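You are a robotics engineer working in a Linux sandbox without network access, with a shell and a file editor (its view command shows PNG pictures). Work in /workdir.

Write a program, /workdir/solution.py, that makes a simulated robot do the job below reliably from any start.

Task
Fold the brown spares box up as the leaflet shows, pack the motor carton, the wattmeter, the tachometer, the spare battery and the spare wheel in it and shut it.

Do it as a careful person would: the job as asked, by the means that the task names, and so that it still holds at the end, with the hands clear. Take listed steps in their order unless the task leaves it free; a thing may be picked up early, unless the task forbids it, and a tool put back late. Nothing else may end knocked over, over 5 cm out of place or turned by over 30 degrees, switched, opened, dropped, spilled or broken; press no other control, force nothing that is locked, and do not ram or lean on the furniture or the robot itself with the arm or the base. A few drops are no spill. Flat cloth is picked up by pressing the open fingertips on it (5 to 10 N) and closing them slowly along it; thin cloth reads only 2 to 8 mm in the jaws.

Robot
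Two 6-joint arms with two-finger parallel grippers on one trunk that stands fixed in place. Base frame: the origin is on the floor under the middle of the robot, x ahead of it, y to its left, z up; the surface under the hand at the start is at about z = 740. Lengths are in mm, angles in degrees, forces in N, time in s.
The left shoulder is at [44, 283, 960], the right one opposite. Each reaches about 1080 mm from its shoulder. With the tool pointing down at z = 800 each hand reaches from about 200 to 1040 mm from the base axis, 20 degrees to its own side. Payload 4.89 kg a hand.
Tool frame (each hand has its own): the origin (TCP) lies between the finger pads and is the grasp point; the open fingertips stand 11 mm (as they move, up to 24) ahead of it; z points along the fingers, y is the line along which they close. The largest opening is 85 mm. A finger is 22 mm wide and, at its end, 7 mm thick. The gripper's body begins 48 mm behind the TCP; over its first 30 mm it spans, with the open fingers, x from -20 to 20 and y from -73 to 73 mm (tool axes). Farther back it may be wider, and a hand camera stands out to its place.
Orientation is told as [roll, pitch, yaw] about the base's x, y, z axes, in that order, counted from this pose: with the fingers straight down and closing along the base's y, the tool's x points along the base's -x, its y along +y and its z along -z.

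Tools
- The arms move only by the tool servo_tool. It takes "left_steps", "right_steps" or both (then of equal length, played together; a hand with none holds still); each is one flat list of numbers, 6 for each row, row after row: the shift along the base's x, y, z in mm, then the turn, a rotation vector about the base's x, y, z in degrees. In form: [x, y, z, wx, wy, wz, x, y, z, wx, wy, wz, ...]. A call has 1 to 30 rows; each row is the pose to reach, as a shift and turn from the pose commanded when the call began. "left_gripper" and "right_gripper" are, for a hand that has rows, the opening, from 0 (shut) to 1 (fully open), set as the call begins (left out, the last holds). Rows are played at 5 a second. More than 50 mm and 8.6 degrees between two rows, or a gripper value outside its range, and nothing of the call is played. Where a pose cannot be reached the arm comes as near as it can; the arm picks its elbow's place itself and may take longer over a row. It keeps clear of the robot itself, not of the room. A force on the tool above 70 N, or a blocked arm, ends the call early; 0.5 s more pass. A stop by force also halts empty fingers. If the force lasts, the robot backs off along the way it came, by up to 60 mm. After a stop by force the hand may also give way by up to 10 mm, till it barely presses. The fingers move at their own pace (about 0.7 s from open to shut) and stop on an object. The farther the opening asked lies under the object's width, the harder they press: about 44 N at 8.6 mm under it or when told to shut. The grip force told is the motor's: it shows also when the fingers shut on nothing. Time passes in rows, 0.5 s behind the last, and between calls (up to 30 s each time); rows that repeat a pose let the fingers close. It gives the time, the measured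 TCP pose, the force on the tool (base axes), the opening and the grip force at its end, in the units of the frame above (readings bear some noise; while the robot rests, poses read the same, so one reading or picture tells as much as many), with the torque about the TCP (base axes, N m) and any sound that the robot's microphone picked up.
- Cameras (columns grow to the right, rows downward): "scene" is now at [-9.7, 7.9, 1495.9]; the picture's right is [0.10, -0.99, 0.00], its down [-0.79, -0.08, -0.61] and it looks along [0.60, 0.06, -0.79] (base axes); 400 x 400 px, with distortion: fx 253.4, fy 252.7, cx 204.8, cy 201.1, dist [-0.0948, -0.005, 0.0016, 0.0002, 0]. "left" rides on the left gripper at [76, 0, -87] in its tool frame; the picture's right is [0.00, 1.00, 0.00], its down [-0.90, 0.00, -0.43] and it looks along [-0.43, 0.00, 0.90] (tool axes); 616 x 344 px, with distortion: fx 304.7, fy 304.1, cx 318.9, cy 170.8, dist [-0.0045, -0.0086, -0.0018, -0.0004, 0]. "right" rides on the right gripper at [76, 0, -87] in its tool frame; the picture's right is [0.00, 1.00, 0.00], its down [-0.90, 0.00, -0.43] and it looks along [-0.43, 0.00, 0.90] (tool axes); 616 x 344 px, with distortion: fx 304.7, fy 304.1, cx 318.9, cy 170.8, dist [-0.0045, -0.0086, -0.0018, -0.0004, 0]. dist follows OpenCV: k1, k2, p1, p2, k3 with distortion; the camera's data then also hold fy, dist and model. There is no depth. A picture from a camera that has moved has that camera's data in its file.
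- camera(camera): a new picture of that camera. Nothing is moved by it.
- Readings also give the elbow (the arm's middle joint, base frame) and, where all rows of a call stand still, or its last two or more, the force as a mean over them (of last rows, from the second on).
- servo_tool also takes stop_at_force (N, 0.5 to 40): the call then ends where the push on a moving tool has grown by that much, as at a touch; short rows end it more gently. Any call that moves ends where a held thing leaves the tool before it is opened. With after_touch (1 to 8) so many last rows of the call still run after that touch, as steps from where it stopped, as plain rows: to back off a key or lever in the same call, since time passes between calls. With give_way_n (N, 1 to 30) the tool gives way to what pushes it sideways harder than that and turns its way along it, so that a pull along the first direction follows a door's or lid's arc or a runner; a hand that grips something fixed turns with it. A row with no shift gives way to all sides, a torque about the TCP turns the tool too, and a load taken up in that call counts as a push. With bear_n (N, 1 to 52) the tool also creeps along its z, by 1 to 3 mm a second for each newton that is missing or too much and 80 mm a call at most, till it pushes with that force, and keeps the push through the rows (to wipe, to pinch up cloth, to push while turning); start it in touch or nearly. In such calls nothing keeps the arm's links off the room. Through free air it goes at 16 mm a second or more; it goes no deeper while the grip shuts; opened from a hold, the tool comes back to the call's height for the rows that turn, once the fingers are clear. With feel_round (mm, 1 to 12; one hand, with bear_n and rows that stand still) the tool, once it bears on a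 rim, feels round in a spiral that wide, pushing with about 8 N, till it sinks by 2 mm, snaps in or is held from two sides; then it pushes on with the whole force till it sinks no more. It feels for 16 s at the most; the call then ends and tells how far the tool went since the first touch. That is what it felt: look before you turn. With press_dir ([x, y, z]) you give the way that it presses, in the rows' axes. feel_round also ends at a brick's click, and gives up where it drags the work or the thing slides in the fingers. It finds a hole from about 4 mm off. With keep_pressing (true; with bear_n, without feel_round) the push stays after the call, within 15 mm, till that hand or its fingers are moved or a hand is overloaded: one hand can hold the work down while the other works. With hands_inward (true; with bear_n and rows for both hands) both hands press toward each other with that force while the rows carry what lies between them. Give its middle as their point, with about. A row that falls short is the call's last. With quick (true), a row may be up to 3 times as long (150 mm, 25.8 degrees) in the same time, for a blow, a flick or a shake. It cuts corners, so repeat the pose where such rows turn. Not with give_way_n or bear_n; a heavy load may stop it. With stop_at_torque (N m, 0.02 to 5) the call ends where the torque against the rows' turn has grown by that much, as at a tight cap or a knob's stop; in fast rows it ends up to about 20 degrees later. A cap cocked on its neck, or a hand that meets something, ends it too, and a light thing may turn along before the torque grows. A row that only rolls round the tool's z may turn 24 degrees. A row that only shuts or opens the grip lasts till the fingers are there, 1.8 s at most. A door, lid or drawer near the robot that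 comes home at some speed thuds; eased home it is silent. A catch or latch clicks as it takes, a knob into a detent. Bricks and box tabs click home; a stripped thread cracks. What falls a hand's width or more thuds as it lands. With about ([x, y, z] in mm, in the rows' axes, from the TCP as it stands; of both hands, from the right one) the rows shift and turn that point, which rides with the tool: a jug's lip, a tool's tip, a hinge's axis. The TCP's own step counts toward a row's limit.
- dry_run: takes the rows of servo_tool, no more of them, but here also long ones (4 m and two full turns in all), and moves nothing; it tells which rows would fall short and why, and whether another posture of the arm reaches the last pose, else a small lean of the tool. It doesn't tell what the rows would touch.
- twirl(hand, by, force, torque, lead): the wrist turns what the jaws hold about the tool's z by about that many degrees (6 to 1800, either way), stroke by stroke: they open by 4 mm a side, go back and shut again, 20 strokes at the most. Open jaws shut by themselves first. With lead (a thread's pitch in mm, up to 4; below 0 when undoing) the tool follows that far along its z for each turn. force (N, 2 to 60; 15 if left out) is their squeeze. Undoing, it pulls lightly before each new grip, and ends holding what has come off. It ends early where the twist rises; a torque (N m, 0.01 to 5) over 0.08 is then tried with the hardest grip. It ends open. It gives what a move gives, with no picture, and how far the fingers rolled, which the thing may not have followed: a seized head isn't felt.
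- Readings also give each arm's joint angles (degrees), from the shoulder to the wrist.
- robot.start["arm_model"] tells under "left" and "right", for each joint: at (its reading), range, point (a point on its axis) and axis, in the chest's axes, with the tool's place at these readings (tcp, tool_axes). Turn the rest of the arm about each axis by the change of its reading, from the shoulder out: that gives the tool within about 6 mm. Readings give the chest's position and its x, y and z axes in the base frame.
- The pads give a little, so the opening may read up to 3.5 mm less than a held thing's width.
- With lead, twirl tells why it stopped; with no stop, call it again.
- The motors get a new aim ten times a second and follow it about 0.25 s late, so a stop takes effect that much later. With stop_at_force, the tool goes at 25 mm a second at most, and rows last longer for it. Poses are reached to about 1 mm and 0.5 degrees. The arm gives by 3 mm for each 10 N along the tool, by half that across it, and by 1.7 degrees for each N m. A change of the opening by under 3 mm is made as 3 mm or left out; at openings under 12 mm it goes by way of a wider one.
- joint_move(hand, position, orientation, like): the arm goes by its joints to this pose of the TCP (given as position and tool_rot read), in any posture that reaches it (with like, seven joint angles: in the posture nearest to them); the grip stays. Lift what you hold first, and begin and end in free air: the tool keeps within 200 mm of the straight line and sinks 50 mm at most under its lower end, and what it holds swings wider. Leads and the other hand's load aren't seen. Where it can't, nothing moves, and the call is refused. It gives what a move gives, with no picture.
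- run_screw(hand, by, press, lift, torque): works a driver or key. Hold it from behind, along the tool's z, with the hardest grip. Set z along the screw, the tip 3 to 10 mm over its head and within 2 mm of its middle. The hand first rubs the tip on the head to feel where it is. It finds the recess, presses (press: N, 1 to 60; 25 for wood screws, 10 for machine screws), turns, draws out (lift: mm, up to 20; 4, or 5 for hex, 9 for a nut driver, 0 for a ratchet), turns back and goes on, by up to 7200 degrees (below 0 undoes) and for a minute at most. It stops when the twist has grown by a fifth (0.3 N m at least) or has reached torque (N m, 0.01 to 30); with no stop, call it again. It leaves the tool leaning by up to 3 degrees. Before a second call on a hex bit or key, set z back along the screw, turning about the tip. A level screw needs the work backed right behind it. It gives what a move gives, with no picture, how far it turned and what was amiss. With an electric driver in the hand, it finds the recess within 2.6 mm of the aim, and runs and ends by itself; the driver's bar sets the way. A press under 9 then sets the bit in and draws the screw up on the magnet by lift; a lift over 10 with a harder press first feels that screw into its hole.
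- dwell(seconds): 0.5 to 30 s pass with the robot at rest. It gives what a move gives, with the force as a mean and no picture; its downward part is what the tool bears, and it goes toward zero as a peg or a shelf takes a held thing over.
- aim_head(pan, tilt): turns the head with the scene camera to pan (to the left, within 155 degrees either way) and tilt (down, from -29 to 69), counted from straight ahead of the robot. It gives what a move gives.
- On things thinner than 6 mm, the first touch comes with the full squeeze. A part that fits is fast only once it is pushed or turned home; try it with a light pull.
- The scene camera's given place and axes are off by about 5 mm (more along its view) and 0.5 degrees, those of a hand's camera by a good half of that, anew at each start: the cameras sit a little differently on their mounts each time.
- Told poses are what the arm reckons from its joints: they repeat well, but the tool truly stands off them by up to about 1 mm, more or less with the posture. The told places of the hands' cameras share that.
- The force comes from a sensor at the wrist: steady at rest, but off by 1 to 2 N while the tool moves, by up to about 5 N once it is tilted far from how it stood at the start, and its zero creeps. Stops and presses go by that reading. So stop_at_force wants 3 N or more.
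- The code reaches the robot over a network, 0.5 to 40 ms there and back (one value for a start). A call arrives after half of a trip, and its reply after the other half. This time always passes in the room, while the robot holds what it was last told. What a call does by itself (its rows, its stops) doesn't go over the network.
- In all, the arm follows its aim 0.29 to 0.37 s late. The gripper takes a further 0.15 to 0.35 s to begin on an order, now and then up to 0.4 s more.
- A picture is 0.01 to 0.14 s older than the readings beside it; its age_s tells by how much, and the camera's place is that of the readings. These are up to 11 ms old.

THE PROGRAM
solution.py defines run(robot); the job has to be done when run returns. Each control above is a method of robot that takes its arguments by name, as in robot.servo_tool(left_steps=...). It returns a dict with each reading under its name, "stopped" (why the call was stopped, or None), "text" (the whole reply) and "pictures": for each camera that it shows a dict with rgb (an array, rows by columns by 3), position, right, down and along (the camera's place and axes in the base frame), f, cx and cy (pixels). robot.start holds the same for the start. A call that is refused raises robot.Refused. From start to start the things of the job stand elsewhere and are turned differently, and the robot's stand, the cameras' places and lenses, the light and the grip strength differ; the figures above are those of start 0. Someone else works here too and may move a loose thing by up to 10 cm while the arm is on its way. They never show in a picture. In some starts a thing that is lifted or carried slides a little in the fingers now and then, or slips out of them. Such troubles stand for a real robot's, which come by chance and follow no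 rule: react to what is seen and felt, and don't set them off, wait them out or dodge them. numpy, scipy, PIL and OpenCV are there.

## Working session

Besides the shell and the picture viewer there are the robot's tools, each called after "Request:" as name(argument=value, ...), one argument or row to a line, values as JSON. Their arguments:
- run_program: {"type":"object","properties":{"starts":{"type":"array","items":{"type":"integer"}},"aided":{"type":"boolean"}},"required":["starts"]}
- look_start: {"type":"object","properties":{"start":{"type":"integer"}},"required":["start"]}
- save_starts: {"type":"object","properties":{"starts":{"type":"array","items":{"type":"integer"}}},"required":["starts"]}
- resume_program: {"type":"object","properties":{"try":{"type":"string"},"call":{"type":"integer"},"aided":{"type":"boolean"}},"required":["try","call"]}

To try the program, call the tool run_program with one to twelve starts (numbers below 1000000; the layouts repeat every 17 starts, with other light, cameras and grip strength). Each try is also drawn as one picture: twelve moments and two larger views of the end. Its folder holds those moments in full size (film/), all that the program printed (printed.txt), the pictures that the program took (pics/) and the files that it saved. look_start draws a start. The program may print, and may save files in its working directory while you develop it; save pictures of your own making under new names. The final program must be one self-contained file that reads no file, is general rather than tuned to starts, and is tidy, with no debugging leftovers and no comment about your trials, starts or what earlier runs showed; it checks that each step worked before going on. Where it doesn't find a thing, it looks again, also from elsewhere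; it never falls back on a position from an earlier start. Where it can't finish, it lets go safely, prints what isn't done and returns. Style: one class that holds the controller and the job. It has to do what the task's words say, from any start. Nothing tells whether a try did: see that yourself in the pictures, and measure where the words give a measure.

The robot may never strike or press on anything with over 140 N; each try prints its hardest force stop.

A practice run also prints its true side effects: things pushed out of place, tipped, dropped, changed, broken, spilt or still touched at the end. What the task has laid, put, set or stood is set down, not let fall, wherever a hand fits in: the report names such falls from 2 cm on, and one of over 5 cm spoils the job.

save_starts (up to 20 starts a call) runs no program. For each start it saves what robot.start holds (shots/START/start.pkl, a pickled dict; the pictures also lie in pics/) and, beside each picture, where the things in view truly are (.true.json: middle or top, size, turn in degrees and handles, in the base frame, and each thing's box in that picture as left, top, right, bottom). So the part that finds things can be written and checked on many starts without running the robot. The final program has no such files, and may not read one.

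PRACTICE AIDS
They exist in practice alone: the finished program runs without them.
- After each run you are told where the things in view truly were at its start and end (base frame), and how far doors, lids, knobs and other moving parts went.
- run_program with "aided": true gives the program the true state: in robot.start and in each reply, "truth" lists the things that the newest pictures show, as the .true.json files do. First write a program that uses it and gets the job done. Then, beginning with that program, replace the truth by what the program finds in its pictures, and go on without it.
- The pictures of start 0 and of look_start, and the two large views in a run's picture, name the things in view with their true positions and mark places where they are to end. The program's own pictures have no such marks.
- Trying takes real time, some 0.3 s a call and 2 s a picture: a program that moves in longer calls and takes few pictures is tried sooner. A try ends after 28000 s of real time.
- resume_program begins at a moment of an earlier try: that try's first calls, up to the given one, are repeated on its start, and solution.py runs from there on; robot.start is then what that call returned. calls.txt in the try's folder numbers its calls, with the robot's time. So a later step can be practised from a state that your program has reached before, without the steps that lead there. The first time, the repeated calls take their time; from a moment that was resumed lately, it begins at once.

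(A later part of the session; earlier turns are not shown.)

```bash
    def find_edges(self, pic, pixels, normals, reach):
        """Along each normal, the nearest step from card to green board, and whether there is one."""
        offsets = np.arange(-reach - 4, reach + 4.1, 0.5)
        line = pixels[:, None] + normals[:, None] * offsets[:, None]
        red, card, green = (self.sample(pic[kind], line) for kind in ("red", "card", "green"))
        drop = (red[:, 6:-10] - red[:, 10:-6]) * (card[:, 2:-14] > 0.5) * (green[:, 14:-2] > 0.5)
        best = (drop * np.exp(-(offsets[8:-8] / (1.5 * reach)) ** 2)).argmax(1)
        rows = np.arange(len(best))
        window = red[rows[:, None], best[:, None] + np.arange(3, 14)]
        high, low = window[:, 0], window[:, -1]
        share = np.clip((window - low[:, None]) / np.maximum(high - low, 1)[:, None], 0, 1)
        offset = offsets[best + 3] + 0.5 * (share.sum(1) - 0.5)
        return pixels + normals * offset[:, None], (drop[rows, best] > 6) & (high > 1.25 * low)

    def fit_box(self, pics, doubt=6.0, cameras=(), reaches=(12, 6, 3)):
        """Fits the box's place, its loose creases and these cameras' mounts to the outline in the pictures."""
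        loose = list(self.slack)

        def unpack(x):
            return (x[:3], dict(self.angles, **dict(zip(loose, x[3:]))),
                    dict(self.mount, **dict(zip(cameras, x[3 + len(loose):].reshape(-1, 6)))))

        def errors(x):
            place, angles, mounts = unpack(x)
            misses = [((self.project(pic, self.to_world(self.folded(names, flat, angles), place), mounts) - found)
                       * normals).sum(1) for pic, names, flat, found, normals in matches]
            misses = np.concatenate(misses + [np.zeros(0)]) / (reach / 4)
            return np.r_[np.sign(misses) * np.sqrt(np.log1p(misses ** 2)) / 2, (x - prior) / spread]

        x = prior = np.concatenate([self.place, [self.angles[n] for n in loose]] + [self.mount[c] for c in cameras])
        spread = np.r_[doubt, doubt, doubt / 4, [self.slack[n] for n in loose], [2, 2, 4, 0.3, 0.3, 0.3] * len(cameras)]
        for reach in reaches:
            place, angles, self.mount = unpack(x)
            matches = []
            for pic in pics:
                names, flat, pixels, normals = self.silhouette(pic, place, angles)
                if len(names):
                    found, ok = self.find_edges(pic, pixels, normals, reach)
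                    matches.append((pic, names[ok], flat[ok], found[ok], normals[ok]))
            x = least_squares(errors, x, x_scale=spread, max_nfev=8, ftol=1e-3).x
        self.place, self.angles, self.mount = unpack(x)

    def agreement(self, pic, angles=None, panels=PANELS):
        """How many outline points the picture bears out, and at how many it shows bare board."""
        names, _, pixels, normals = self.silhouette(pic, self.place, angles or self.angles)
        chosen = np.isin(names, list(panels))
        if not chosen.any():
            return 0, 0
        pixels, normals = pixels[chosen], normals[chosen]
        found, ok = self.find_edges(pic, pixels, normals, 3)
        bare = self.sample(pic["green"], pixels[:, None] - normals[:, None] * vec(3, 5)[:, None]).min(1) > 0.5
        return (ok & (np.linalg.norm(found - pixels, axis=1) < 1.8)).sum(), bare.sum()

    def borne_out(self, pic, least=30):
        seen, bare = self.agreement(pic)
        return seen >= least and bare <= 0.2 * seen

    def search_box(self, pic):
        """Tries all places round the last known one, for a box that has been moved."""
        names, flat, _, normals = self.silhouette(pic, self.place, self.angles)
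        if not len(names):
            return
        points, normals = self.folded(names, flat, self.angles)[::2], normals[::2]
        shifts = np.array(list(itertools.product(range(-120, 121, 6), range(-120, 121, 6), [0])))
        best = -1, None
        for yaw in np.arange(-30, 31, 2.0):
            pixels = self.project(pic, self.to_world(points, self.place + Z * yaw) + shifts[:, None])
            scores = (self.sample(pic["card"], pixels - 6 * normals) * self.sample(pic["green"], pixels + 6 * normals)).sum(1)
            best = max(best, (scores.max(), tuple(self.place + shifts[scores.argmax()] + Z * yaw)))
        self.place = vec(*best[1])

    def survey(self, hand, views=None):
        """Finds the box anew from above."""
        views = views or [(vec(-60, -55 + 35 * SIDE_OF[hand], 220), 0), (vec(0, 60, 220), -90), (vec(-30, -120, 300), 0)]
        place, angles = self.place, self.angles
        for tip, twist in views:
            pic = self.picture_from(hand, tip, twist)
            for wide in (False, True):
                if wide:
                    self.search_box(pic)
                self.fit_box([pic], 10)
                if self.borne_out(pic):
                    return pic
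                self.place, self.angles = place, angles
        raise RuntimeError("the box is not to be seen as it should be")

    def confirm(self, hand):
        """A last close look before a touch: takes up a small creep and tells a larger move."""
        pic = self.picture(hand)
        self.fit_box([pic], 0.7, reaches=(5, 3))
        seen, bare = self.agreement(pic)
        if bare > 8 + 0.5 * seen:
            raise RuntimeError("the box has moved")

    def find_spare(self, pic, name, floor=None):
        """Where a spare lies (x, y, yaw), from the patch of its colour that has its size; None if not seen."""
        (low, high), least, (length, width, height), *_ = SPARES[name]
        hue, saturation, value = cv2.split(pic["hsv"])
        mask = (((hue - low) % 360 < high - low) & (saturation > least) & (value > 0.12)).astype(np.uint8)
        mask = cv2.morphologyEx(cv2.morphologyEx(mask, cv2.MORPH_OPEN, np.ones((3, 3))), cv2.MORPH_CLOSE, np.ones((7, 7)))
        is_wheel = length == width
        corners = np.array(list(itertools.product((-length / 2, length / 2), (-width / 2, width / 2), (0, -height))))
        corners[:, 2] *= not is_wheel
        best, least_misfit = None, 14
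        for contour in cv2.findContours(mask, cv2.RETR_EXTERNAL, cv2.CHAIN_APPROX_SIMPLE)[0]:
            hull = cv2.convexHull(contour)[:, 0]
            if cv2.contourArea(hull) < 120 or hull.min() < 1 or (hull > vec(*mask.shape[::-1]) - 2).any():
                continue
            middle = self.onto_plane(pic, hull, self.board_z + height).mean(0)
            if self.board_margin(middle) < -140:
                continue
            top = (self.floor_under(middle) if floor is None else floor) + height
            seen = self.onto_plane(pic, hull, top)
            (x, y), size, yaw = cv2.minAreaRect(seen[:, :2].astype(np.float32))
            yaw += 90 * (size[0] < size[1])
            axes, middle = turn(Z * yaw), vec(x, y, top)
            for _ in range(3):
                model = self.onto_plane(pic, self.project(pic, corners @ axes.T + middle), top) @ axes
                misses = np.array([(seen @ axes).min(0) - model.min(0), (seen @ axes).max(0) - model.max(0)])
                middle = middle + axes @ misses.mean(0)
            misfit = np.abs(misses[1] - misses[0]).max()
            if is_wheel:
                tyre = middle + 19 * np.array([[cos(a), sin(a), 0] for a in range(0, 360, 30)])
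                misfit += 30 * (np.median(self.sample(saturation * value, self.project(pic, tyre))) > 0.1)
            if misfit < least_misfit:
                best, least_misfit = vec(*middle[:2], yaw), misfit
        return best

    def floor_under(self, point):
        """The height of what a spare rests on there: the box's base, the board or the table."""
        if (np.abs(self.to_box(point)[:2]) < 95).all():
            return self.board_z + CARD
        return self.board_z - BOARD * (self.board_margin(point) < -12)

    def note_spares(self, pic):
        found = {name: self.find_spare(pic, name) for name in SPARES}
        found = {name: place for name, place in found.items() if place is not None}
        self.spares.update(found)
        return found

    # ------------------------------------------------------------------ getting to know the bench

    def find_blank(self):
        pics = [self.picture(camera, self.robot.start) for camera in self.robot.start["pictures"]]
        score, self.place = self.match_blank(pics)
        pan, tilt = self.state["head pan, tilt"]
        for swing in (0, 35, -35):
            if score > 1.0:
                return
            for hand in HANDS:
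                aside = self.to_box(self.shoulder[hand] + vec(380, 0, 120)), self.pose_of(*self.home[hand])[1]
                self.move(hand, [aside], step=45, hold=1)
            self.state = self.robot.aim_head(pan=pan + swing, tilt=tilt)
            pics += [self.picture("scene")]
            score, self.place = self.match_blank(pics[3:])
        if score <= 1.0:
            raise RuntimeError("the blank is not to be seen")

    def study_bench(self):
        """Finds the blank, the board and the spares, and learns how the hands' cameras sit."""
        self.find_blank()
        first = self.picture_from("right", vec(-60, -90, 220))
        self.search_box(first)
        self.fit_box([first], 10)
        pics = [first] + [self.picture_from("right", tip, twist) for tip, twist in (
            (vec(0, -250, 190), 90), (vec(-60, -330, 150), 0), (vec(-60, 60, 110), 0), (vec(0, 20, 190), -90))]
        self.travel("right", (vec(0, 0, CARD + 25), DOWN), 0)
        if not self.move("right", [(vec(0, 0, -12), DOWN)], step=3, stop_at_force=4):
            raise RuntimeError("the blank was not felt")
        felt = self.tip("right")[2] - CARD
        self.board_z += felt if abs(felt) > 3 else 0
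        self.shift("right", 90 * Z)
        views = [(vec(-40, 60, 190), 0), (vec(0, 60, 190), -90), (vec(30, 290, 190), -90), (vec(20, 290, 200), 0)]
        if self.strain("left", [(tip, tool(twist)) for tip, twist in views]) > 10:
            self.front_hand, views = "right", views[2:]
        pics += [self.picture_from(self.front_hand, tip, twist) for tip, twist in views]
        self.fit_box(pics, 20, cameras=HANDS)
        if not all(self.borne_out(pic) for pic in pics[:2] + pics[4:5]):
            raise RuntimeError("the pictures do not agree on the blank's place")
        self.measure_board(pics)
        for pic in pics[-2:]:
            self.note_spares(pic)

    # ------------------------------------------------------------------ folding

    @staticmethod
    def crease(name):
        _, point, out, _ = PANELS[name]
        return vec(*point, 0), vec(*out, 0)

    @staticmethod
    def edge_tool(out, camera):
        """A tool whose fingers stand side by side along an edge; camera is +1 for outward, -1 for inward."""
        return np.column_stack([camera * out, np.cross(-Z, camera * out), -Z])

    def over_edge(self, crease, out, length, camera, opening=60, gap=7):
        R = turn(Z * 4) @ turn(-1.5 * out) @ self.edge_tool(out, camera)
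        return holding(crease + out * (length + gap) + 10 * Z, R, vec(-camera * PAD, 0, finger_end(opening)))

    def lift_edge(self, hand, crease, out, length, camera, top, push, opening=60, gap=7):
        """Raises a flat panel: one finger presses on its edge and lifts it by friction, the other goes under."""
        R0 = self.edge_tool(out, camera)
        span = opening + 7
        first, second = (vec(-camera * PAD, -camera * s * span / 2, finger_end(opening)) for s in (1, -1))

        def axes(yaw, roll):
            return turn(Z * yaw) @ turn(out * roll) @ R0

        tip, R = self.over_edge(crease, out, length, camera, opening, gap)
        self.move(hand, [(tip, R)])
        edge = self.to_world(crease + out * length + np.cross(Z, out) * span / 2)
        if self.move(hand, [(tip - 2 * out - 16 * Z, R)], step=2, stop_at_force=3):
            if (self.aim(hand)[0] + R @ first)[2] > 2.2:
                raise RuntimeError("the finger came down on something")
        elif self.board_margin(edge) > -8:
            self.move(hand, [(tip - 2 * out - 9.2 * Z, R)], hold=1)
        self.stay(hand, hold=8 + gap // 3, bear_n=push, press_dir=(turn(Z * self.place[2]) @ -out).tolist())
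        start = self.aim(hand)[0] + R @ first
        if not -9 < (start - crease) @ out - length < 5:
            raise RuntimeError("the edge was not where it was seen")

        def arc(a):
            return start + length * (out * (cos(a) - 1) + Z * sin(a))

        rise = 8.5
        over, roll = np.degrees(np.arcsin(rise / length)), np.degrees(rise / span) - 1.5
        path = [holding(arc(over * k) - 0.7 * k * out, axes(4, (roll + 1.5) * k - 1.5), first)
                for k in np.linspace(0, 1, 7)[1:]]
        path += [holding(arc(over) - 0.7 * out, axes(yaw, roll), first) for yaw in (3, 2, 1, 0, -0.5)]
        under = path[-1][0] + path[-1][1] @ second
        path += [holding(under, axes(yaw, roll), second) for yaw in (-2, -4, -6)]

        def carry(a0, a1):
            return [holding(under + arc(a) - arc(over), axes(-6, roll), second) for a in np.linspace(a0, a1, 7)[1:]]

        self.move(hand, path + carry(over, min(22, top)), hold=1)
        if self.force(hand) @ out < 2.5:
            raise RuntimeError("the edge slipped off the finger")
        if top > 22:
            self.move(hand, carry(22, top))

    def overfold_poses(self, crease, out, length, camera, angles):
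        """The fingers' flanks push the panel's outer face to these angles."""
        R, flank, r = self.edge_tool(out, camera), vec(-camera * PAD, 0, finger_end(60)), 0.72 * length
        points = [out * (length * cos(a) + 1.5) + Z * min(length * sin(a) - 8, r) if a <= 90 else
                  out * (r * cos(a) + 1.5 * sin(a)) + Z * (r * sin(a) + 1.5 - 1.5 * cos(a)) for a in angles]
        return [holding(crease + p, R, flank) for p in points]

    def hold_for(self, worker, work, opening, spot, region, force, sweep=(), lean=20):
        """Brings the worker to the first of its poses and the other hand down on the card."""
        box = np.concatenate([self.box_balls()] + [self.box_balls(**state) for state in sweep])
        pose = self.plan_pin(OTHER[worker], spot, region, self.hand_balls(worker, work, opening), box, lean)
        self.travel(worker, work[0], opening)
        self.pin(OTHER[worker], pose, force)
        self.confirm(worker)

    def fold_panel(self, name, along, length, camera, most, rest, spot, region, force, tries):
        """Stands up a side, a wing or the flap. It is folded too far and held, as it springs back."""
        crease, out = self.crease(name)
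        crease = crease + along * V
        self.survey("right")
        work = [self.over_edge(crease, out, length, camera)]
        work += self.overfold_poses(crease, out, length, camera, np.linspace(45, most, 6))
        sweep = [{name: a} for a in (45, 90, 125, most)]
        self.hold_for("right", work, 60, spot, region, force, sweep, lean=25 if "side" in name else 20)
        self.lift_edge("right", crease, out, length, camera, 45, 11 + 1.5 * tries)
        self.move("right", self.overfold_poses(crease, out, length, camera, np.linspace(55, most, 12)), hold=25)
        if np.linalg.norm(self.force("right")) < 1.0 and most > 120:
            print(f"The {name} gave little resistance.")
        self.move("right", self.overfold_poses(crease, out, length, camera, np.linspace(most, 50, 6)[1:]))
        self.angles[name], self.slack[name] = rest, 4
        self.shift("right", 8 * out)
        self.unpin()

    def fold_side(self, name, tries):
        near = name == "near side"
        spot = vec(35 if near else -30, 65, CARD)
        region = ((0, 70) if near else (-70, 0), (20, 85))
        self.fold_panel(name, -25, 54, 1 if near else -1, 152, 85, spot, region, 28, tries)
        for ear in PANELS:
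            if PANELS[ear][0] == name:
                self.angles[ear], self.slack[ear] = -10, 5

    @staticmethod
    def ear_poses(su, sv, angles):
        poses = []
        for a in angles:
            along, behind = sv * V * cos(a) - su * U * sin(a), su * U * cos(a) + sv * V * sin(a)
            standoff = PAD * abs(behind[0]) + 9 * abs(behind[1]) + 1.5
            poses.append((vec(su * 96, sv * 94.5, 22) + 41 * along + standoff * behind, DOWN))
        return poses

    def fold_ears(self, end, tries):
        sv = 1 if end == "front" else -1
        hand = self.front_hand if end == "front" else "right"
        self.survey(hand)
        arcs = {su: self.ear_poses(su, sv, np.linspace(0, 150, 14)) for su in (-1, 1)}
        starts = {su: (arc[0][0] + su * 24 * U, DOWN) for su, arc in arcs.items()}
        work = [starts[-1], starts[1]] + arcs[-1][::3] + arcs[1][::3]
        work += [(tip + 65 * Z, R) for tip, R in work]
        spot = vec(0, -65 if hand == "left" else 30 * -sv, CARD)
        self.hold_for(hand, work, 0, spot, ((-50, 60), (-70, 70)), 20)
        for su, name in ((-1, f"near {end} ear"), (1, f"far {end} ear")):
            if su > 0:
                self.travel(hand, starts[su])
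            self.move(hand, arcs[su], step=12, hold=15)
            self.move(hand, self.ear_poses(su, sv, np.linspace(150, 50, 6)[1:]), step=20)
            self.angles[name] = 83
        self.shift(hand, 75 * Z)
        self.unpin()

    @staticmethod
    def roll_poses():
        """Pushing the front wall up, kinking its top inward, turning one finger inside, and going down there."""
        R = tool(-90)
        up = [holding(vec(0, v, z), R, vec(-PAD, 0, finger_end(44)))
              for v, z in ((175, 72), (150, 88), (125, 96), (98, 98), (85, 96))]
        kink = [holding(vec(0, v, z), R, vec(-PAD, 0, finger_end(54)))
                for v, z in ((85, 96), (72, 90), (60, 80), (53, 70), (49, 62))]
        inner = vec(0, -27, finger_end(54))
        a, b = kink[-1][0] + R @ inner, vec(-15, 57, 62)
        swing = [holding(a + (b - a) * k, tool(90 * k - 90), inner) for k in np.linspace(0, 1, 13)[1:]]
        down = [holding(vec(-15, v, z), tool(0, -lean), inner) for v, z, lean in (
            (57, 62, 8), (57, 60, 16), (55, 55, 20), (51, 45, 18), (48, 33, 12), (46, 22, 6), (45, 10, 0))]
        return up, kink, swing, down

    @staticmethod
    def press_pose(pitch, z, u=-30):
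        """The fingers astride the double wall, pitched along it so that the palm bears on its top."""
        return holding(vec(u, 92.3, z), tool(0, 0, pitch), vec(-PAD, 0, 0))

    def fold_front_wall(self, tries):
        hand = self.front_hand
        crease, out = self.crease("front wall")
        up, kink, swing, down = self.roll_poses()
        self.survey(hand)
        work = [self.over_edge(crease, out, 112.5, 1, 44)] + up[::2] + kink[::2] + swing[::3] + down[::2]
        work += [self.press_pose(23, 16), self.press_pose(46, 10)]
        self.hold_for(hand, work, 54, vec(0, -50, CARD), ((-40, 70), (-80, -20)), 25)
        self.stay(hand, 44)
        self.lift_edge(hand, crease, out, 112.5, 1, 45, 8 + 1.5 * tries, opening=44)
        self.move(hand, up, step=12)
        self.move(hand, kink, 54, step=6)
        self.move(hand, swing)
        self.move(hand, down[:3], step=6)
        for pose in down[3:]:
            self.move(hand, [pose], step=6)
        for opening in (44, 34, 24, 15, 6):
            self.move(hand, [(vec(-15, 98.5 - max(opening, 9) / 2, 8 - finger_end(opening)), DOWN)], opening, hold=1)
        self.lock_tabs(hand)
        for name, angle in (("near side", 89), ("far side", 89), ("near front ear", 90), ("far front ear", 90),
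                            ("front wall", 89.5), ("wall top", 87), ("inner wall", 92)):
            self.angles[name] = angle
            self.slack.pop(name, None)
        self.shift(hand, 90 * Z)
        self.unpin()

    def lock_tabs(self, hand):
        """A light pinch brings the tabs over their slots; the palm then presses them home."""
        self.clicks = 0
        self.move(hand, [self.press_pose(0, 12), self.press_pose(0, 16)], 11, hold=1)
        for u, pinch in ((-30, 4), (-50, 2), (-10, 6), (-30, 0)):
            self.move(hand, [self.press_pose(46, 18, u)], hold=1)
            self.stay(hand, pinch, hold=4)
            for z in (8, 0, -6, -10, -14, -18):
                self.move(hand, [self.press_pose(46, z, u)], step=4, hold=1)
                if self.clicks >= 2 or self.force(hand)[2] > 46:
                    break
            self.stay(hand, 14)
            self.move(hand, [self.press_pose(46, 28, u)], hold=1)
            if self.clicks >= 2:
                self.move(hand, [self.press_pose(46, 30, u)], 40, hold=3)
                return
        raise RuntimeError("the tabs did not click home")

    def under_lid(self, angle, lean, overlap, length):
        """The fingers' flanks under the lid's far edge, with the lid and the back wall at this angle."""
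        edge = self.crease("back wall")[0] + length * (Z * sin(angle) - V * cos(angle))
        return holding(edge, tool(-90, lean), vec(PAD, 0, finger_end(60) - overlap))

    def raise_lid(self, length, most, seconds, gap, spot, region, tries):
        """Lifts the lid by its far edge, carries it up with the back wall, and lets it sink back gently."""
        crease, out = self.crease("back wall")
        self.survey("right")
        start = np.degrees(29 / length)
        under = [self.under_lid(start + a, lean, overlap, length - 1.5)
                 for a, lean, overlap in ((1, 15, 11), (2, 30, 12), (3, 50, 13), (5, 50, 22))]
        arc = [self.under_lid(a, lean, 28, length - 1.5) for a, lean in (
            (20, 50), (30, 50), (40, 50), (50, 45), (60, 38), (70, 30), (80, 25), (90, 20), (most, 18))]
        work = [self.over_edge(crease, out, length, -1, gap=gap)] + arc[::2]
        self.hold_for("right", work, 60, spot, region, 25, [{"back_wall": a} for a in (60, 80, most + 3)])
        self.lift_edge("right", crease, out, length, -1, start, 8.5 + 1.5 * tries, gap=gap)
        self.move("right", under, step=10)
        self.move("right", arc, step=25, hold=int(5 * seconds))
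        pic = self.picture("right")
        ground = self.project(pic, self.to_world(np.array(list(itertools.product(
            range(-70, 71, 10), range(-320, -189, 10), [0])), float)))
        raised = self.sample(pic["green"], ground).sum() > self.sample(pic["card"], ground).sum()
        self.move("right", arc[-2::-1], step=25)
        self.move("right", [(vec(0, -length - 150, 70), arc[0][1])], step=25)
        if not raised:
            raise RuntimeError("the lid did not come up")
        self.unpin()

    def fold_back_wall(self, tries):
        self.raise_lid(281.5, 104, 1, 7, vec(0, -25, CARD), ((-30, 60), (-40, 30)), tries)
        self.angles.update({"back wall": 30, "lid": 4})
        self.slack.update({"back wall": 10, "lid": 5})

    def lay_lid_back(self, tries):
        """The wings and the flap can only be creased against the board."""
        crease = self.crease("back wall")[0]
        arc = [(crease + vec(0, 10 * sin(a) - 205 * cos(a), 205 * sin(a) + CARD), tool(0, 20 * (1 - a / 70)))
               for a in range(70, -1, -10)]
        work = self.hand_balls("right", arc, 0)
        pose = self.plan_pin("left", vec(0, -25, CARD), ((-30, 60), (-40, 30)), work, self.box_balls())
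        self.travel("right", arc[0], 0)
        self.pin("left", pose, 20)
        self.move("right", arc, step=25, hold=15)
        self.angles.update({"back wall": 1, "lid": 1.5})
        self.slack.update({"back wall": 1, "lid": 1.5})
        self.shift("right", vec(0, -15, 110))
        self.unpin()

    def fold_wing(self, name, tries):
        near = name == "near wing"
        spot = vec(10 if near else -10, -195, CARD)
        region = ((-15, 45) if near else (-55, 15), (-215, -180))
        self.fold_panel(name, -268, 45, 1 if near else -1, 163, 94, spot, region, 33, tries)

    def fold_flap(self, tries):
        """The flap is left short of square, so that it bears on the front wall and keeps the lid shut."""
        self.fold_panel("flap", 0, 45, 1, 117, 68, vec(0, -235, CARD), ((-45, 45), (-245, -205)), 33, tries)

    def stand_lid_up(self, tries):
        self.raise_lid(237, 96, 4, 28, vec(0, -25, CARD), ((-30, 60), (-40, 30)), tries)
        self.angles.update({"back wall": 35, "lid": 7})
        self.slack.update({"back wall": 10, "lid": 5})

    # ------------------------------------------------------------------ moving the box on the board

    def best_place(self, needs, room):
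        """The place on the board from which these poses are in easy reach, with these zones free of spares."""
        middle, half = self.board
        spares = [vec(x, y, self.board_z) + turn(Z * yaw) @ (vec(a, b, 0) * SPARES[name][3] / 2)
                  for name, (x, y, yaw) in self.spares.items() if not self.is_inside(name)
                  for a in (-1, -0.5, 0, 0.5, 1) for b in (-1, 0, 1)]
        spares = np.array(spares + [vec(9999, 0, 0)])

        def crowding(place, zones):
            u, v, _ = self.to_box(spares, place).T
            return sum(((np.abs(u) < width) & (v > back) & (v < front)).sum() for width, back, front in zones)

        def cost(place):
            strain = sum(max(self.strain(hand, [pose], place) + 25, 0) ** 2 for hand, pose in needs)
            on_the_way = sum(crowding(self.place + (place - self.place) * k, room[:2]) for k in (0.33, 0.66))
            return strain + 1e4 * (crowding(place, room) + on_the_way) + np.sum((place - self.place)[:2] ** 2) / 50

        places = [vec(*self.to_world(vec(a, b, 0), middle)[:2], middle[2])
                  for a in np.arange(102 - half[0], 31, 12) for b in np.arange(390 - half[1], half[1] - 110, 15)]
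        best = min(places, key=cost)
        return best if cost(best) + 300 < cost(self.place) else self.place

    def slide_box(self, place):
        """Takes the box by its near side and slides it over the board."""
        if place is self.place:
            return
        self.survey("right")
        R = tool(90)
        self.travel("right", (vec(-93, -25, 80), R), 50)
        self.confirm("right")
        if self.move("right", [(vec(-93, -25, 24), R)], step=8, stop_at_force=8):
            raise RuntimeError("the fingers did not get astride the side")
        self.move("right", [(vec(-91.5, -25, 24), R)], 0, hold=4)
        if not 1 < self.opening("right") < 9:
            self.stay("right", 40)
            raise RuntimeError("the side was not gripped")
        self.place = place
        self.move("right", [(vec(-91.5, -25, 24), R)], step=15, spin=2, hold=1)
        self.stay("right", 40)
        self.shift("right", 70 * Z)

    def lean_to_shoulder(self, hand, point, lean):
        way = unit((self.to_box(self.shoulder[hand]) - point) * vec(1, 1, 0))
        return hand, (point, tool(0, -way[1] * lean, way[0] * lean))

    def make_room_for_walls(self, tries):
        front = self.front_hand
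        needs = [("right", (vec(165, -25, 5), DOWN)), ("right", (vec(133, -135, 22), DOWN)),
                 ("right", (vec(-133, -135, 22), DOWN)), ("right", (vec(0, -397, 5), tool(-90))),
                 (front, (vec(133, 135, 22), DOWN)), (front, (vec(0, 230, 5), tool(-90))),
                 (front, self.press_pose(46, 10)), self.lean_to_shoulder("left", vec(0, -25, 5), 20)]
        self.slide_box(self.best_place(needs, [(150, -380, 160), (96, 0, 216), (45, 0, 250), (165, 0, 160)]))

    def make_room_for_lid(self, tries):
        needs = [("right", (vec(152, -268, 5), DOWN)), ("right", (vec(-152, -268, 5), DOWN)),
                 ("right", (vec(0, -397, 5), tool(90))), ("right", (vec(0, -397, 5), tool(-90))),
                 self.lean_to_shoulder("left", vec(0, -235, 5), 15), ("left", (vec(35, -49, 5), tool(-90)))]
        self.slide_box(self.best_place(needs, [(100, -380, 106), (140, -330, -150), (170, -420, -150)]))

    # ------------------------------------------------------------------ packing

    def spare_in_box(self, name):
        x, y, yaw = self.spares[name]
        return self.to_box(vec(x, y, self.board_z)), yaw - self.place[2]

    def is_inside(self, name):
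        return name in self.spares and (np.abs(self.spare_in_box(name)[0][:2]) < 90).all()

    def survey_tray(self):
        views = [(vec(0, 70, 170), -90), (vec(-20, 110, 230), -90), (vec(-60, 40, 250), 0)]
        return self.survey(self.front_hand, views)

    def seek_spare(self, name):
        hand = self.front_hand
        for tip in (vec(0, 260, 220), vec(0, 80, 220), vec(110, 260, 220), vec(-90, 330, 220), vec(30, 420, 220)):
            if self.strain(hand, [(tip, tool(-90))]) < 10 and name in self.note_spares(self.picture_from(hand, tip, -90)):
                return
        raise RuntimeError(f"the {name} is not to be seen")

    def grasp_pose(self, name, z):
        """The hand and its pose over a spare: the fingers close across it, clear of its neighbours."""
        middle, yaw = self.spare_in_box(name)
        length, width, _ = SPARES[name][3]
        others = [self.box_balls()]
        for other in self.spares.keys() - {name}:
            centre, way = self.spare_in_box(other)
            a, b, _ = SPARES[other][3]
            others.append([np.r_[centre + turn(Z * way) @ U * k * (a - b) / 2 + 10 * Z, b / 2] for k in (-1, 0, 1)])
        others = np.concatenate(others)
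        twists = np.arange(-90, 91, 15) if length == width else wrap(yaw, 180) + vec(-180, 0, 180)

        def cost(choice):
            hand, twist = choice
            pose = middle + 4 * Z, tool(twist)
            clear = self.gap(self.hand_balls(hand, [pose], width + 14), others)
            return (10 * max(self.strain(hand, [pose]), 0) + 20 * max(4 - clear, 0) + 100 * (hand != self.front_hand)
                    + abs(twist + 45) / 10 + 5 * max(abs(twist) - 120, 0))

        hand, twist = min(itertools.product(HANDS, twists), key=cost)
        return hand, (middle + z * Z, tool(twist))

    def pick_spare(self, name):
        """Returns the hand that holds the spare and how high its tip is over the spare's underside."""
        _, width, height = SPARES[name][3]
        for _ in range(4):
            if name not in self.spares:
                self.seek_spare(name)
            hand, over = self.grasp_pose(name, 85)
            self.travel(hand, over, FULL)
            last = self.spares.pop(name)
            if name in self.note_spares(self.picture(hand)) and np.linalg.norm((self.spares[name] - last)[:2]) < 20:
                break
        else:
            raise RuntimeError(f"the {name} does not keep its place")
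        floor = self.floor_under(vec(*self.spares[name][:2], 0)) - self.board_z
        again, (tip, R) = self.grasp_pose(name, floor + 4)
        if again != hand:
            raise RuntimeError(f"the {name} is out of this hand's reach")
        self.move(hand, [(vec(*tip[:2], 80), R)], width + (10 if self.is_inside(name) else 20), hold=2)
        self.move(hand, [(tip + Z * (height + 6), R)], step=15)
        if self.move(hand, [(tip, R)], step=5, stop_at_force=7):
            if self.tip(hand)[2] > max(floor, 0) + 9:
                raise RuntimeError(f"a finger came down on the {name}")
            self.shift(hand, 3 * Z)
        self.stay(hand, 0, hold=5)
        if min(abs(self.opening(hand) - side + 1) for side in (width, height)) > 4.5:
            self.stay(hand, width + 12)
            raise RuntimeError(f"the {name} was not gripped squarely")
        return hand, self.tip(hand)[2] - floor

    def set_down(self, hand, pose, clearance=7):
        """Lowers what the hand holds to this pose or till it rests, lets go and rises."""
        tip, R = pose
        self.move(hand, [(tip + 14 * Z, R)], step=12, stop_at_force=10)
        for _ in range(3):
            touched = self.move(hand, [(tip - 5 * Z, R)], step=3, stop_at_force=6)
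            if not touched or self.tip(hand)[2] < tip[2] + 3:
                break
        rest = self.tip(hand)[2] - tip[2]
        self.stay(hand, self.opening(hand) + clearance)
        self.shift(hand, (80 - self.tip(hand)[2]) * Z)
        return rest

    def pack_spare(self, name, tries):
        *_, berth, way = SPARES[name]
        hand, grip_height = self.pick_spare(name)
        held = self.opening(hand)
        del self.spares[name]
        R = tool(-way)
        lost = self.travel(hand, (vec(*berth, 80), R), height=80)
        if lost or self.opening(hand) < held - 14:
            raise RuntimeError(f"the {name} slipped from the fingers")
        self.picture(hand)
        self.set_down(hand, (vec(*berth, CARD + grip_height), R))
        self.spares[name] = vec(*self.to_world(vec(*berth, 0))[:2], way + self.place[2])

    def spread_meters(self, tries):
        """Pushes the two meters to the sides, which opens a berth between them."""
        hand, R = self.front_hand, tool(-90)
        self.travel(hand, (vec(0, -49, 34), R), 0)
        if self.move(hand, [(vec(0, -49, 9), R)], step=5, stop_at_force=7):
            raise RuntimeError("the fingers did not get between the meters")
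        self.move(hand, [(vec(u, -49, 9), R) for u in (-26, 26, 0)], step=8)
        self.shift(hand, 70 * Z)

    def look_into_tray(self, tries):
        print(self.note_spares(self.survey_tray()).keys())

    # ------------------------------------------------------------------ shutting

    @staticmethod
    def on_lid(angle):
        """The leaning fingers on the lid's outer face, with the lid this far from shut."""
        point = vec(0, -96.5, RIM) + V * (150 * cos(angle) - 1.5 * sin(angle)) + Z * (150 * sin(angle) + 1.5 * cos(angle))
        return holding(point, tool(-90, 45), vec(PAD if angle > 45 else -PAD, 0, 0))

    def shut_lid(self, tries):
        """The right hand brings the lid over; the left stops the box from sliding and tucks the flap in."""
        self.survey_tray()

        def front(v, z, lean):
            return holding(vec(0, v, z), tool(-90, -lean), vec(-PAD, 0, 0))

        arc = [self.under_lid(a, lean, 25, 237) for a, lean in (
            (12, 50), (20, 50), (35, 50), (50, 50), (60, 48), (70, 45), (80, 45), (90, 45), (100, 45))]
        self.travel("left", front(100, 18, 32), 0)
        self.travel("right", (vec(0, -390, 12), arc[0][1]), 0)
        self.move("right", [(vec(0, -320, 12), arc[0][1])], step=15)
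        self.move("right", arc, step=25)
        self.move("right", [self.on_lid(a) for a in (70, 60, 50, 40, 30, 20)], step=12, hold=2)
        self.move("left", [front(120, 60, 20), front(115, 59, 8), front(84, 59, 8)], step=8, hold=2)
        self.move("right", [self.on_lid(a) for a in (15, 12, 9)], step=4, hold=1)
        self.move("left", [front(125, 62, 20)], step=15)
        self.move("right", [self.on_lid(a) for a in (4, 0, -1.5)], step=3, hold=25)
        self.shift("right", 60 * Z)
        self.angles.update({"back wall": 88, "lid": 92, "flap": 86, "near back ear": 90, "far back ear": 90})
        self.slack = {"back wall": 2, "lid": 5}
        self.survey("right", [(vec(0, 10, 140), 90), (vec(-60, 0, 200), 0)])
        if self.angles["back wall"] + self.angles["lid"] < 176:
            raise RuntimeError("the lid has not stayed shut")

    # ------------------------------------------------------------------ the job

    def withdraw(self):
        """Takes both hands up and off the work."""
        for hand in sorted(HANDS, key=lambda h: h == self.pinning):
            self.take_stock(hand)
            if self.tip(hand)[2] < 100:
                self.shift(hand, (110 - self.tip(hand)[2]) * Z)
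        self.pinning = None

    def attempt(self, what, step, *args):
        for tries in range(3):
            try:
                return step(*args, tries)
            except (RuntimeError, self.robot.Refused) as trouble:
                print(f"Trying to {what}: {trouble}.")
                self.withdraw()
        raise RuntimeError(f"could not {what}")

    def steps(self):
        return [
            ("find the blank", lambda tries: self.study_bench()),
            ("fold the near side", self.fold_side, "near side"),
            ("make room for the walls", self.make_room_for_walls),
            ("fold the far side", self.fold_side, "far side"),
            ("fold the front ears", self.fold_ears, "front"),
            ("fold the back ears", self.fold_ears, "back"),
            ("fold and lock the front wall", self.fold_front_wall),
            ("make room for the lid", self.make_room_for_lid),
            ("fold the back wall", self.fold_back_wall),
            ("lay the lid back", self.lay_lid_back),
            ("fold the near wing", self.fold_wing, "near wing"),
            ("fold the far wing", self.fold_wing, "far wing"),
            ("fold the flap", self.fold_flap),
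            ("stand the lid up", self.stand_lid_up),
            ("look into the box", self.look_into_tray),
            ("pack the motor carton", self.pack_spare, "motor carton"),
            ("pack the wattmeter", self.pack_spare, "wattmeter"),
            ("pack the tachometer", self.pack_spare, "tachometer"),
            ("spread the meters", self.spread_meters),
            ("pack the spare battery", self.pack_spare, "spare battery"),
            ("pack the spare wheel", self.pack_spare, "spare wheel"),
            ("check the packing", self.look_into_tray),
            ("shut the lid", self.shut_lid),
        ]

    def run(self):
        steps = self.steps()
        try:
            while steps:
                self.attempt(*steps[0])
                steps.pop(0)
            print("The box is folded, packed and shut.")
        except (RuntimeError, self.robot.Refused) as trouble:
            print(f"Stopped: {trouble}. Not done: {', '.join(step[0] for step in steps)}.")
        self.withdraw()


def run(robot):
    BoxPacker(robot).run()
E
cat > dev/offline.py <<'E'
import sys,glob,time,pickle,json; sys.path[:0]=['/workdir/dev','/workdir/sol']
from util import loadpic
from core import *
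np.set_printoptions(precision=1,suppress=True,linewidth=200)
class Fake:
    class Refused(Exception): pass
    def __init__(s,n): s.start=pickle.load(open(f'/workdir/shots/{n}/start.pkl','rb'))
def truth(n):
    T={}
    for f in sorted(glob.glob(f'/workdir/shots/{n}/pics/*.true.json')):
        d=json.load(open(f))
        for t in (d if isinstance(d,list) else d.get('things',d.get('truth',[]))): T[t['name']]=t
    return T
def pic_of(b,f):
    cam=f.split('_')[-1][:-4]
    return b.picture(cam,{'pictures':{cam:loadpic(f)}})
E
cat > /tmp/t2.py <<'E'
exec(open('/workdir/dev/offline.py').read())
for n in range(17):
    b=BoxPacker(Fake(n)); T=truth(n); t=time.time()
    pics=[b.picture(c,b.robot.start) for c in b.robot.start['pictures']]
    sc,p=b.match_blank(pics); tb=T['brown spares box']
    print(n,'%.2f'%sc,p-vec(*tb['centre'][:2],wrap(tb['yaw']+180)),'%.1fs'%(time.time()-t))
for n in (0,4,7,13,14,16):
    b=BoxPacker(Fake(n)); T=truth(n); tb=T['brown spares box']; tr=vec(*tb['centre'][:2],wrap(tb['yaw']+180))
    fs=[f for f in sorted(glob.glob(f'/workdir/runs/038_start{n}/pics/*.png')) if '000_' not in f and 'scene' not in f]
    pics=[pic_of(b,f) for f in fs]
    b.place=tr+[40,-70,8]; t=time.time(); b.search_box(pics[0]); t1=time.time(); b.fit_box(pics[:1],10); print(n,'search',b.place-tr,b.agreement(pics[0]),'%.1f %.1f'%(t1-t,time.time()-t1))
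    t=time.time(); b.fit_box(pics,20,cameras=HANDS); print('  cal',b.place-tr,b.mount['left'],b.mount['right'],'%.1f'%(time.time()-t),[tuple(map(int,b.agreement(p))) for p in pics])
    b.measure_board(pics); pb=T.get('packing board'); print('  board',b.board,pb and (pb['centre'],pb['yaw']))
    for k in range(6,12):
        f=b.note_spares(pics[k])
        print('   ',k,*['%s %s'%(m.split()[-1][:4],np.r_[p[:2]-T[m]['centre'][:2],wrap(p[2]-T[m]['yaw'],180)]) for m,p in f.items() if m in T])
E
python3 /tmp/t2.py
```

```text
0 1.51 [ 4.  1. -1.] 0.2s
1 1.62 [-2. -6.  1.] 0.1s
2 1.51 [17.  7. -1.] 0.1s
3 1.65 [ 5. -1. -1.] 0.1s
4 1.68 [2. 1. 0.] 0.1s
5 1.65 [-3. -9.  0.] 0.1s
6 1.75 [-1. -2.  0.] 0.1s
7 1.65 [3. 3. 0.] 0.1s
8 1.60 [-1. -5.  2.] 0.1s
9 1.62 [-11.   6.   2.] 0.1s
10 1.74 [-1. -3. -1.] 0.1s
11 1.69 [ 2.  0. -1.] 0.1s
12 1.66 [ 1. -2. -1.] 0.1s
13 1.66 [ 4. -4. -1.] 0.1s
14 1.72 [4. 3. 0.] 0.1s
15 1.72 [-2.  5.  0.] 0.1s
16 1.15 [-6. -3.  0.] 0.1s
0 search [-3.1 -0.4  0.3] (np.int64(189), np.int64(0)) 0.3 0.0
  cal [ 0.4 -1.1  0.4] [ 1.5  0.2 -0.2  0.3 -0.1  0.1] [-1.2  0.7  0.6 -0.4  0.1 -0.1] 1.0 [(189, 0), (104, 0), (188, 0), (112, 0), (93, 0), (105, 0), (129, 0), (97, 0), (72, 0), (62, 0), (45, 0), (23, 0)]
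  board (array([ 634.4, -156.1,    0. ]), array([168., 448.])) ([634.0, -155.0, 747.0], -90.0)
    6 cart [-1.1  2.7  0.8] whee [ -0.4   0.9 -64.8]
    7
    8 cart [-0.5  2.4  0.5] watt [-2.   0.8  0.1] tach [-1.4  1.3 -0.7] batt [-3.6  1.8  1.3] whee [-0.3  1.8  6. ]
    9 batt [-2.4  0.7 -0.4] whee [  0.2   0.4 -41.6]
    10 cart [-0.1  2.5 -0.8] batt [-3.8  2.1 -0.4]
    11 whee [0.3 0.2 6.1]
4 search [ 0.8 -0.9  0.6] (np.int64(193), np.int64(0)) 0.3 0.1
  cal [-1.2  0.2  0.4] [-1.4 -1.7 -4.9  0.2  0.1  0.1] [ 1.1 -0.2 -4.   0.1  0.1  0.3] 1.2 [(231, 0), (125, 0), (233, 0), (143, 0), (139, 0), (108, 0), (101, 0), (136, 0), (53, 0), (86, 0), (32, 0), (19, 0)]
  board (array([690.1, -84.8,   0.3]), array([168.7, 448.2])) ([691.0, -85.0, 747.0], -90.0)
    6 cart [ 0.6  0.2 -0.6] whee [ -0.8  -0.6 -72.5]
    7 cart [-375.6 -341.7  -70.7]
    8 cart [-0.1 -1.1 -0.1] watt [-0.9 -1.7 -0.1] tach [-1.2 -1.4  0. ] whee [-1.2 -1.  -0.1]
    9 batt [-3.   2.3  2.6] whee [ -0.7   2.1 -50.9]
    10 cart [ 0.1 -0.4  0.2] batt [-5.  -1.8  5.3]
    11 cart [0.7 0.  0.1] watt [-0.2  2.   0.4] tach [-0.4  2.1  0.1]
7 search [1.3 3.  0.4] (np.int64(146), np.int64(0)) 0.3 0.1
  cal [-1.1 -0.6  0.1] [-0.5 -0.2  1.1 -0.   0.   0. ] [-2.3 -2.2 -5.9 -0.3  0.1  0.3] 0.9 [(232, 0), (126, 0), (233, 0), (146, 0), (147, 0), (104, 0), (128, 0), (126, 0), (49, 0), (87, 0), (33, 0), (17, 0)]
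  board (array([ 736.9, -158.6,   -0. ]), array([169., 449.])) ([738.0, -159.0, 747.0], -90.0)
    6 batt [-3.9  0.8  0.7] whee [ -0.2  -0.3 -72.2]
    7
    8 cart [-0.4  0.1  1.2] watt [-0.9 -0.6 -0.1] batt [-5.2 -1.  -0.4] whee [-1.3 -0.5 -0.1]
    9 batt [-1.6  1.8  0. ] whee [ -0.2   2.1 -90. ]
    10 cart [-0.8  0.8  0. ] batt [-3.   0.1  0.1]
    11 cart [0.1 2.8 0.2] watt [ 0.1  3.4 -0.2] tach [ 0.   3.  -0.1]
13 search [-0.2  1.5  0.4] (np.int64(236), np.int64(0)) 0.3 0.0
  cal [-0.1  0.2  0.2] [ 1.6 -0.4  4.  -0.1  0.1 -0. ] [-0.3 -0.5 -0.9 -0.1 -0.1  0.1] 1.0 [(236, 0), (124, 0), (233, 0), (143, 0), (147, 0), (106, 0), (131, 0), (125, 0), (48, 0), (90, 0), (33, 0), (16, 0)]
  board (array([779.8, -61.3,   1.2]), array([168.9, 449.3])) ([780.0, -61.0, 747.0], -89.0)
    6 whee [ -0.   -0.2 -36. ]
    7
    8 cart [ 0.7 -0.1 -0.2] watt [ 0.8 -0.6  0.2] batt [-4.3  0.9 -3.3] whee [ 0.5 -0.7 86.9]
    9 batt [-0.4  3.7 -0.2] whee [  0.5   2.3 -50.8]
    10 cart [0.6 0.4 0.1] batt [-0.9  1.  -0.2]
    11 cart [1.  1.6 0.2] watt [0.1 2.7 0.2] tach [0.1 2.9 0.3] batt [-0.1  5.3 -0. ]
14 search [ 2.7 -2.4  0.2] (np.int64(222), np.int64(0)) 0.3 0.0
  cal [-0.4 -0.7  0.3] [-2.1 -0.5 -3.6 -0.  -0.3 -0.1] [-0.1 -3.   0.8  0.   0.1 -0.1] 1.0 [(237, 0), (124, 0), (236, 0), (139, 0), (145, 0), (120, 0), (131, 0), (138, 0), (73, 0), (88, 0), (46, 0), (16, 0)]
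  board (array([ 622.6, -122.7,    0. ]), array([169., 449.])) ([623.0, -123.0, 747.0], -90.0)
    6 whee [ 0.3  1.1 54.2]
    7 cart [-365.2 -341.3  -81.9]
    8 cart [-0.6  1.5  0.1] watt [-1.1  1.4  0.1] tach [-1.1  0.8  0. ] batt [ 5.6 -0.7  1.8] whee [-0.4  1.2 -0.1]
    9 batt [ 4.2 -1.9 -0.7] whee [  0.3   1.4 -28.3]
    10 cart [-0.2  2.2  0.2] batt [ 5.7  0.9 -0.7]
    11 cart [0.8 0.8 0.2] watt [ 0.1  2.3 -0.1] tach [ 0.1  2.  -0. ]
16 search [-5.5  1.6 -0.2] (np.int64(110), np.int64(0)) 0.3 0.0
  cal [-1.2  0.8  0.2] [-0. -0. -0. -0.  0. -0.] [ 3.4  3.1 -3.2 -0.4  0.1 -0.3] 1.1 [(232, 0), (128, 0), (233, 0), (145, 0), (91, 0), (108, 0), (128, 0), (128, 0), (62, 0), (95, 0), (33, 0), (18, 0)]
  board (array([ 435.4, -604.1,  -44.7]), array([169.6, 448.9])) ([437.0, -605.0, 747.0], -135.0)
    6 cart [-0.5  2.4 -0.3] whee [ -1.8   1.8 -35.8]
    7
    8 cart [-1.3  1.7  0.2] watt [-1.4  1.7  0.3] batt [-1.1  1.  -0.9] whee [-1.2  1.6  0.3]
    9 batt [0.1 2.  1.4] whee [  0.5   1.9 -12.3]
    10 cart [-1.1  1.5  0.2] batt [-1.3  1.9  1.2]
    11 cart [0.  1.7 0.5] watt [1.  3.  0.2] tach [1.3 2.2 0. ]
```

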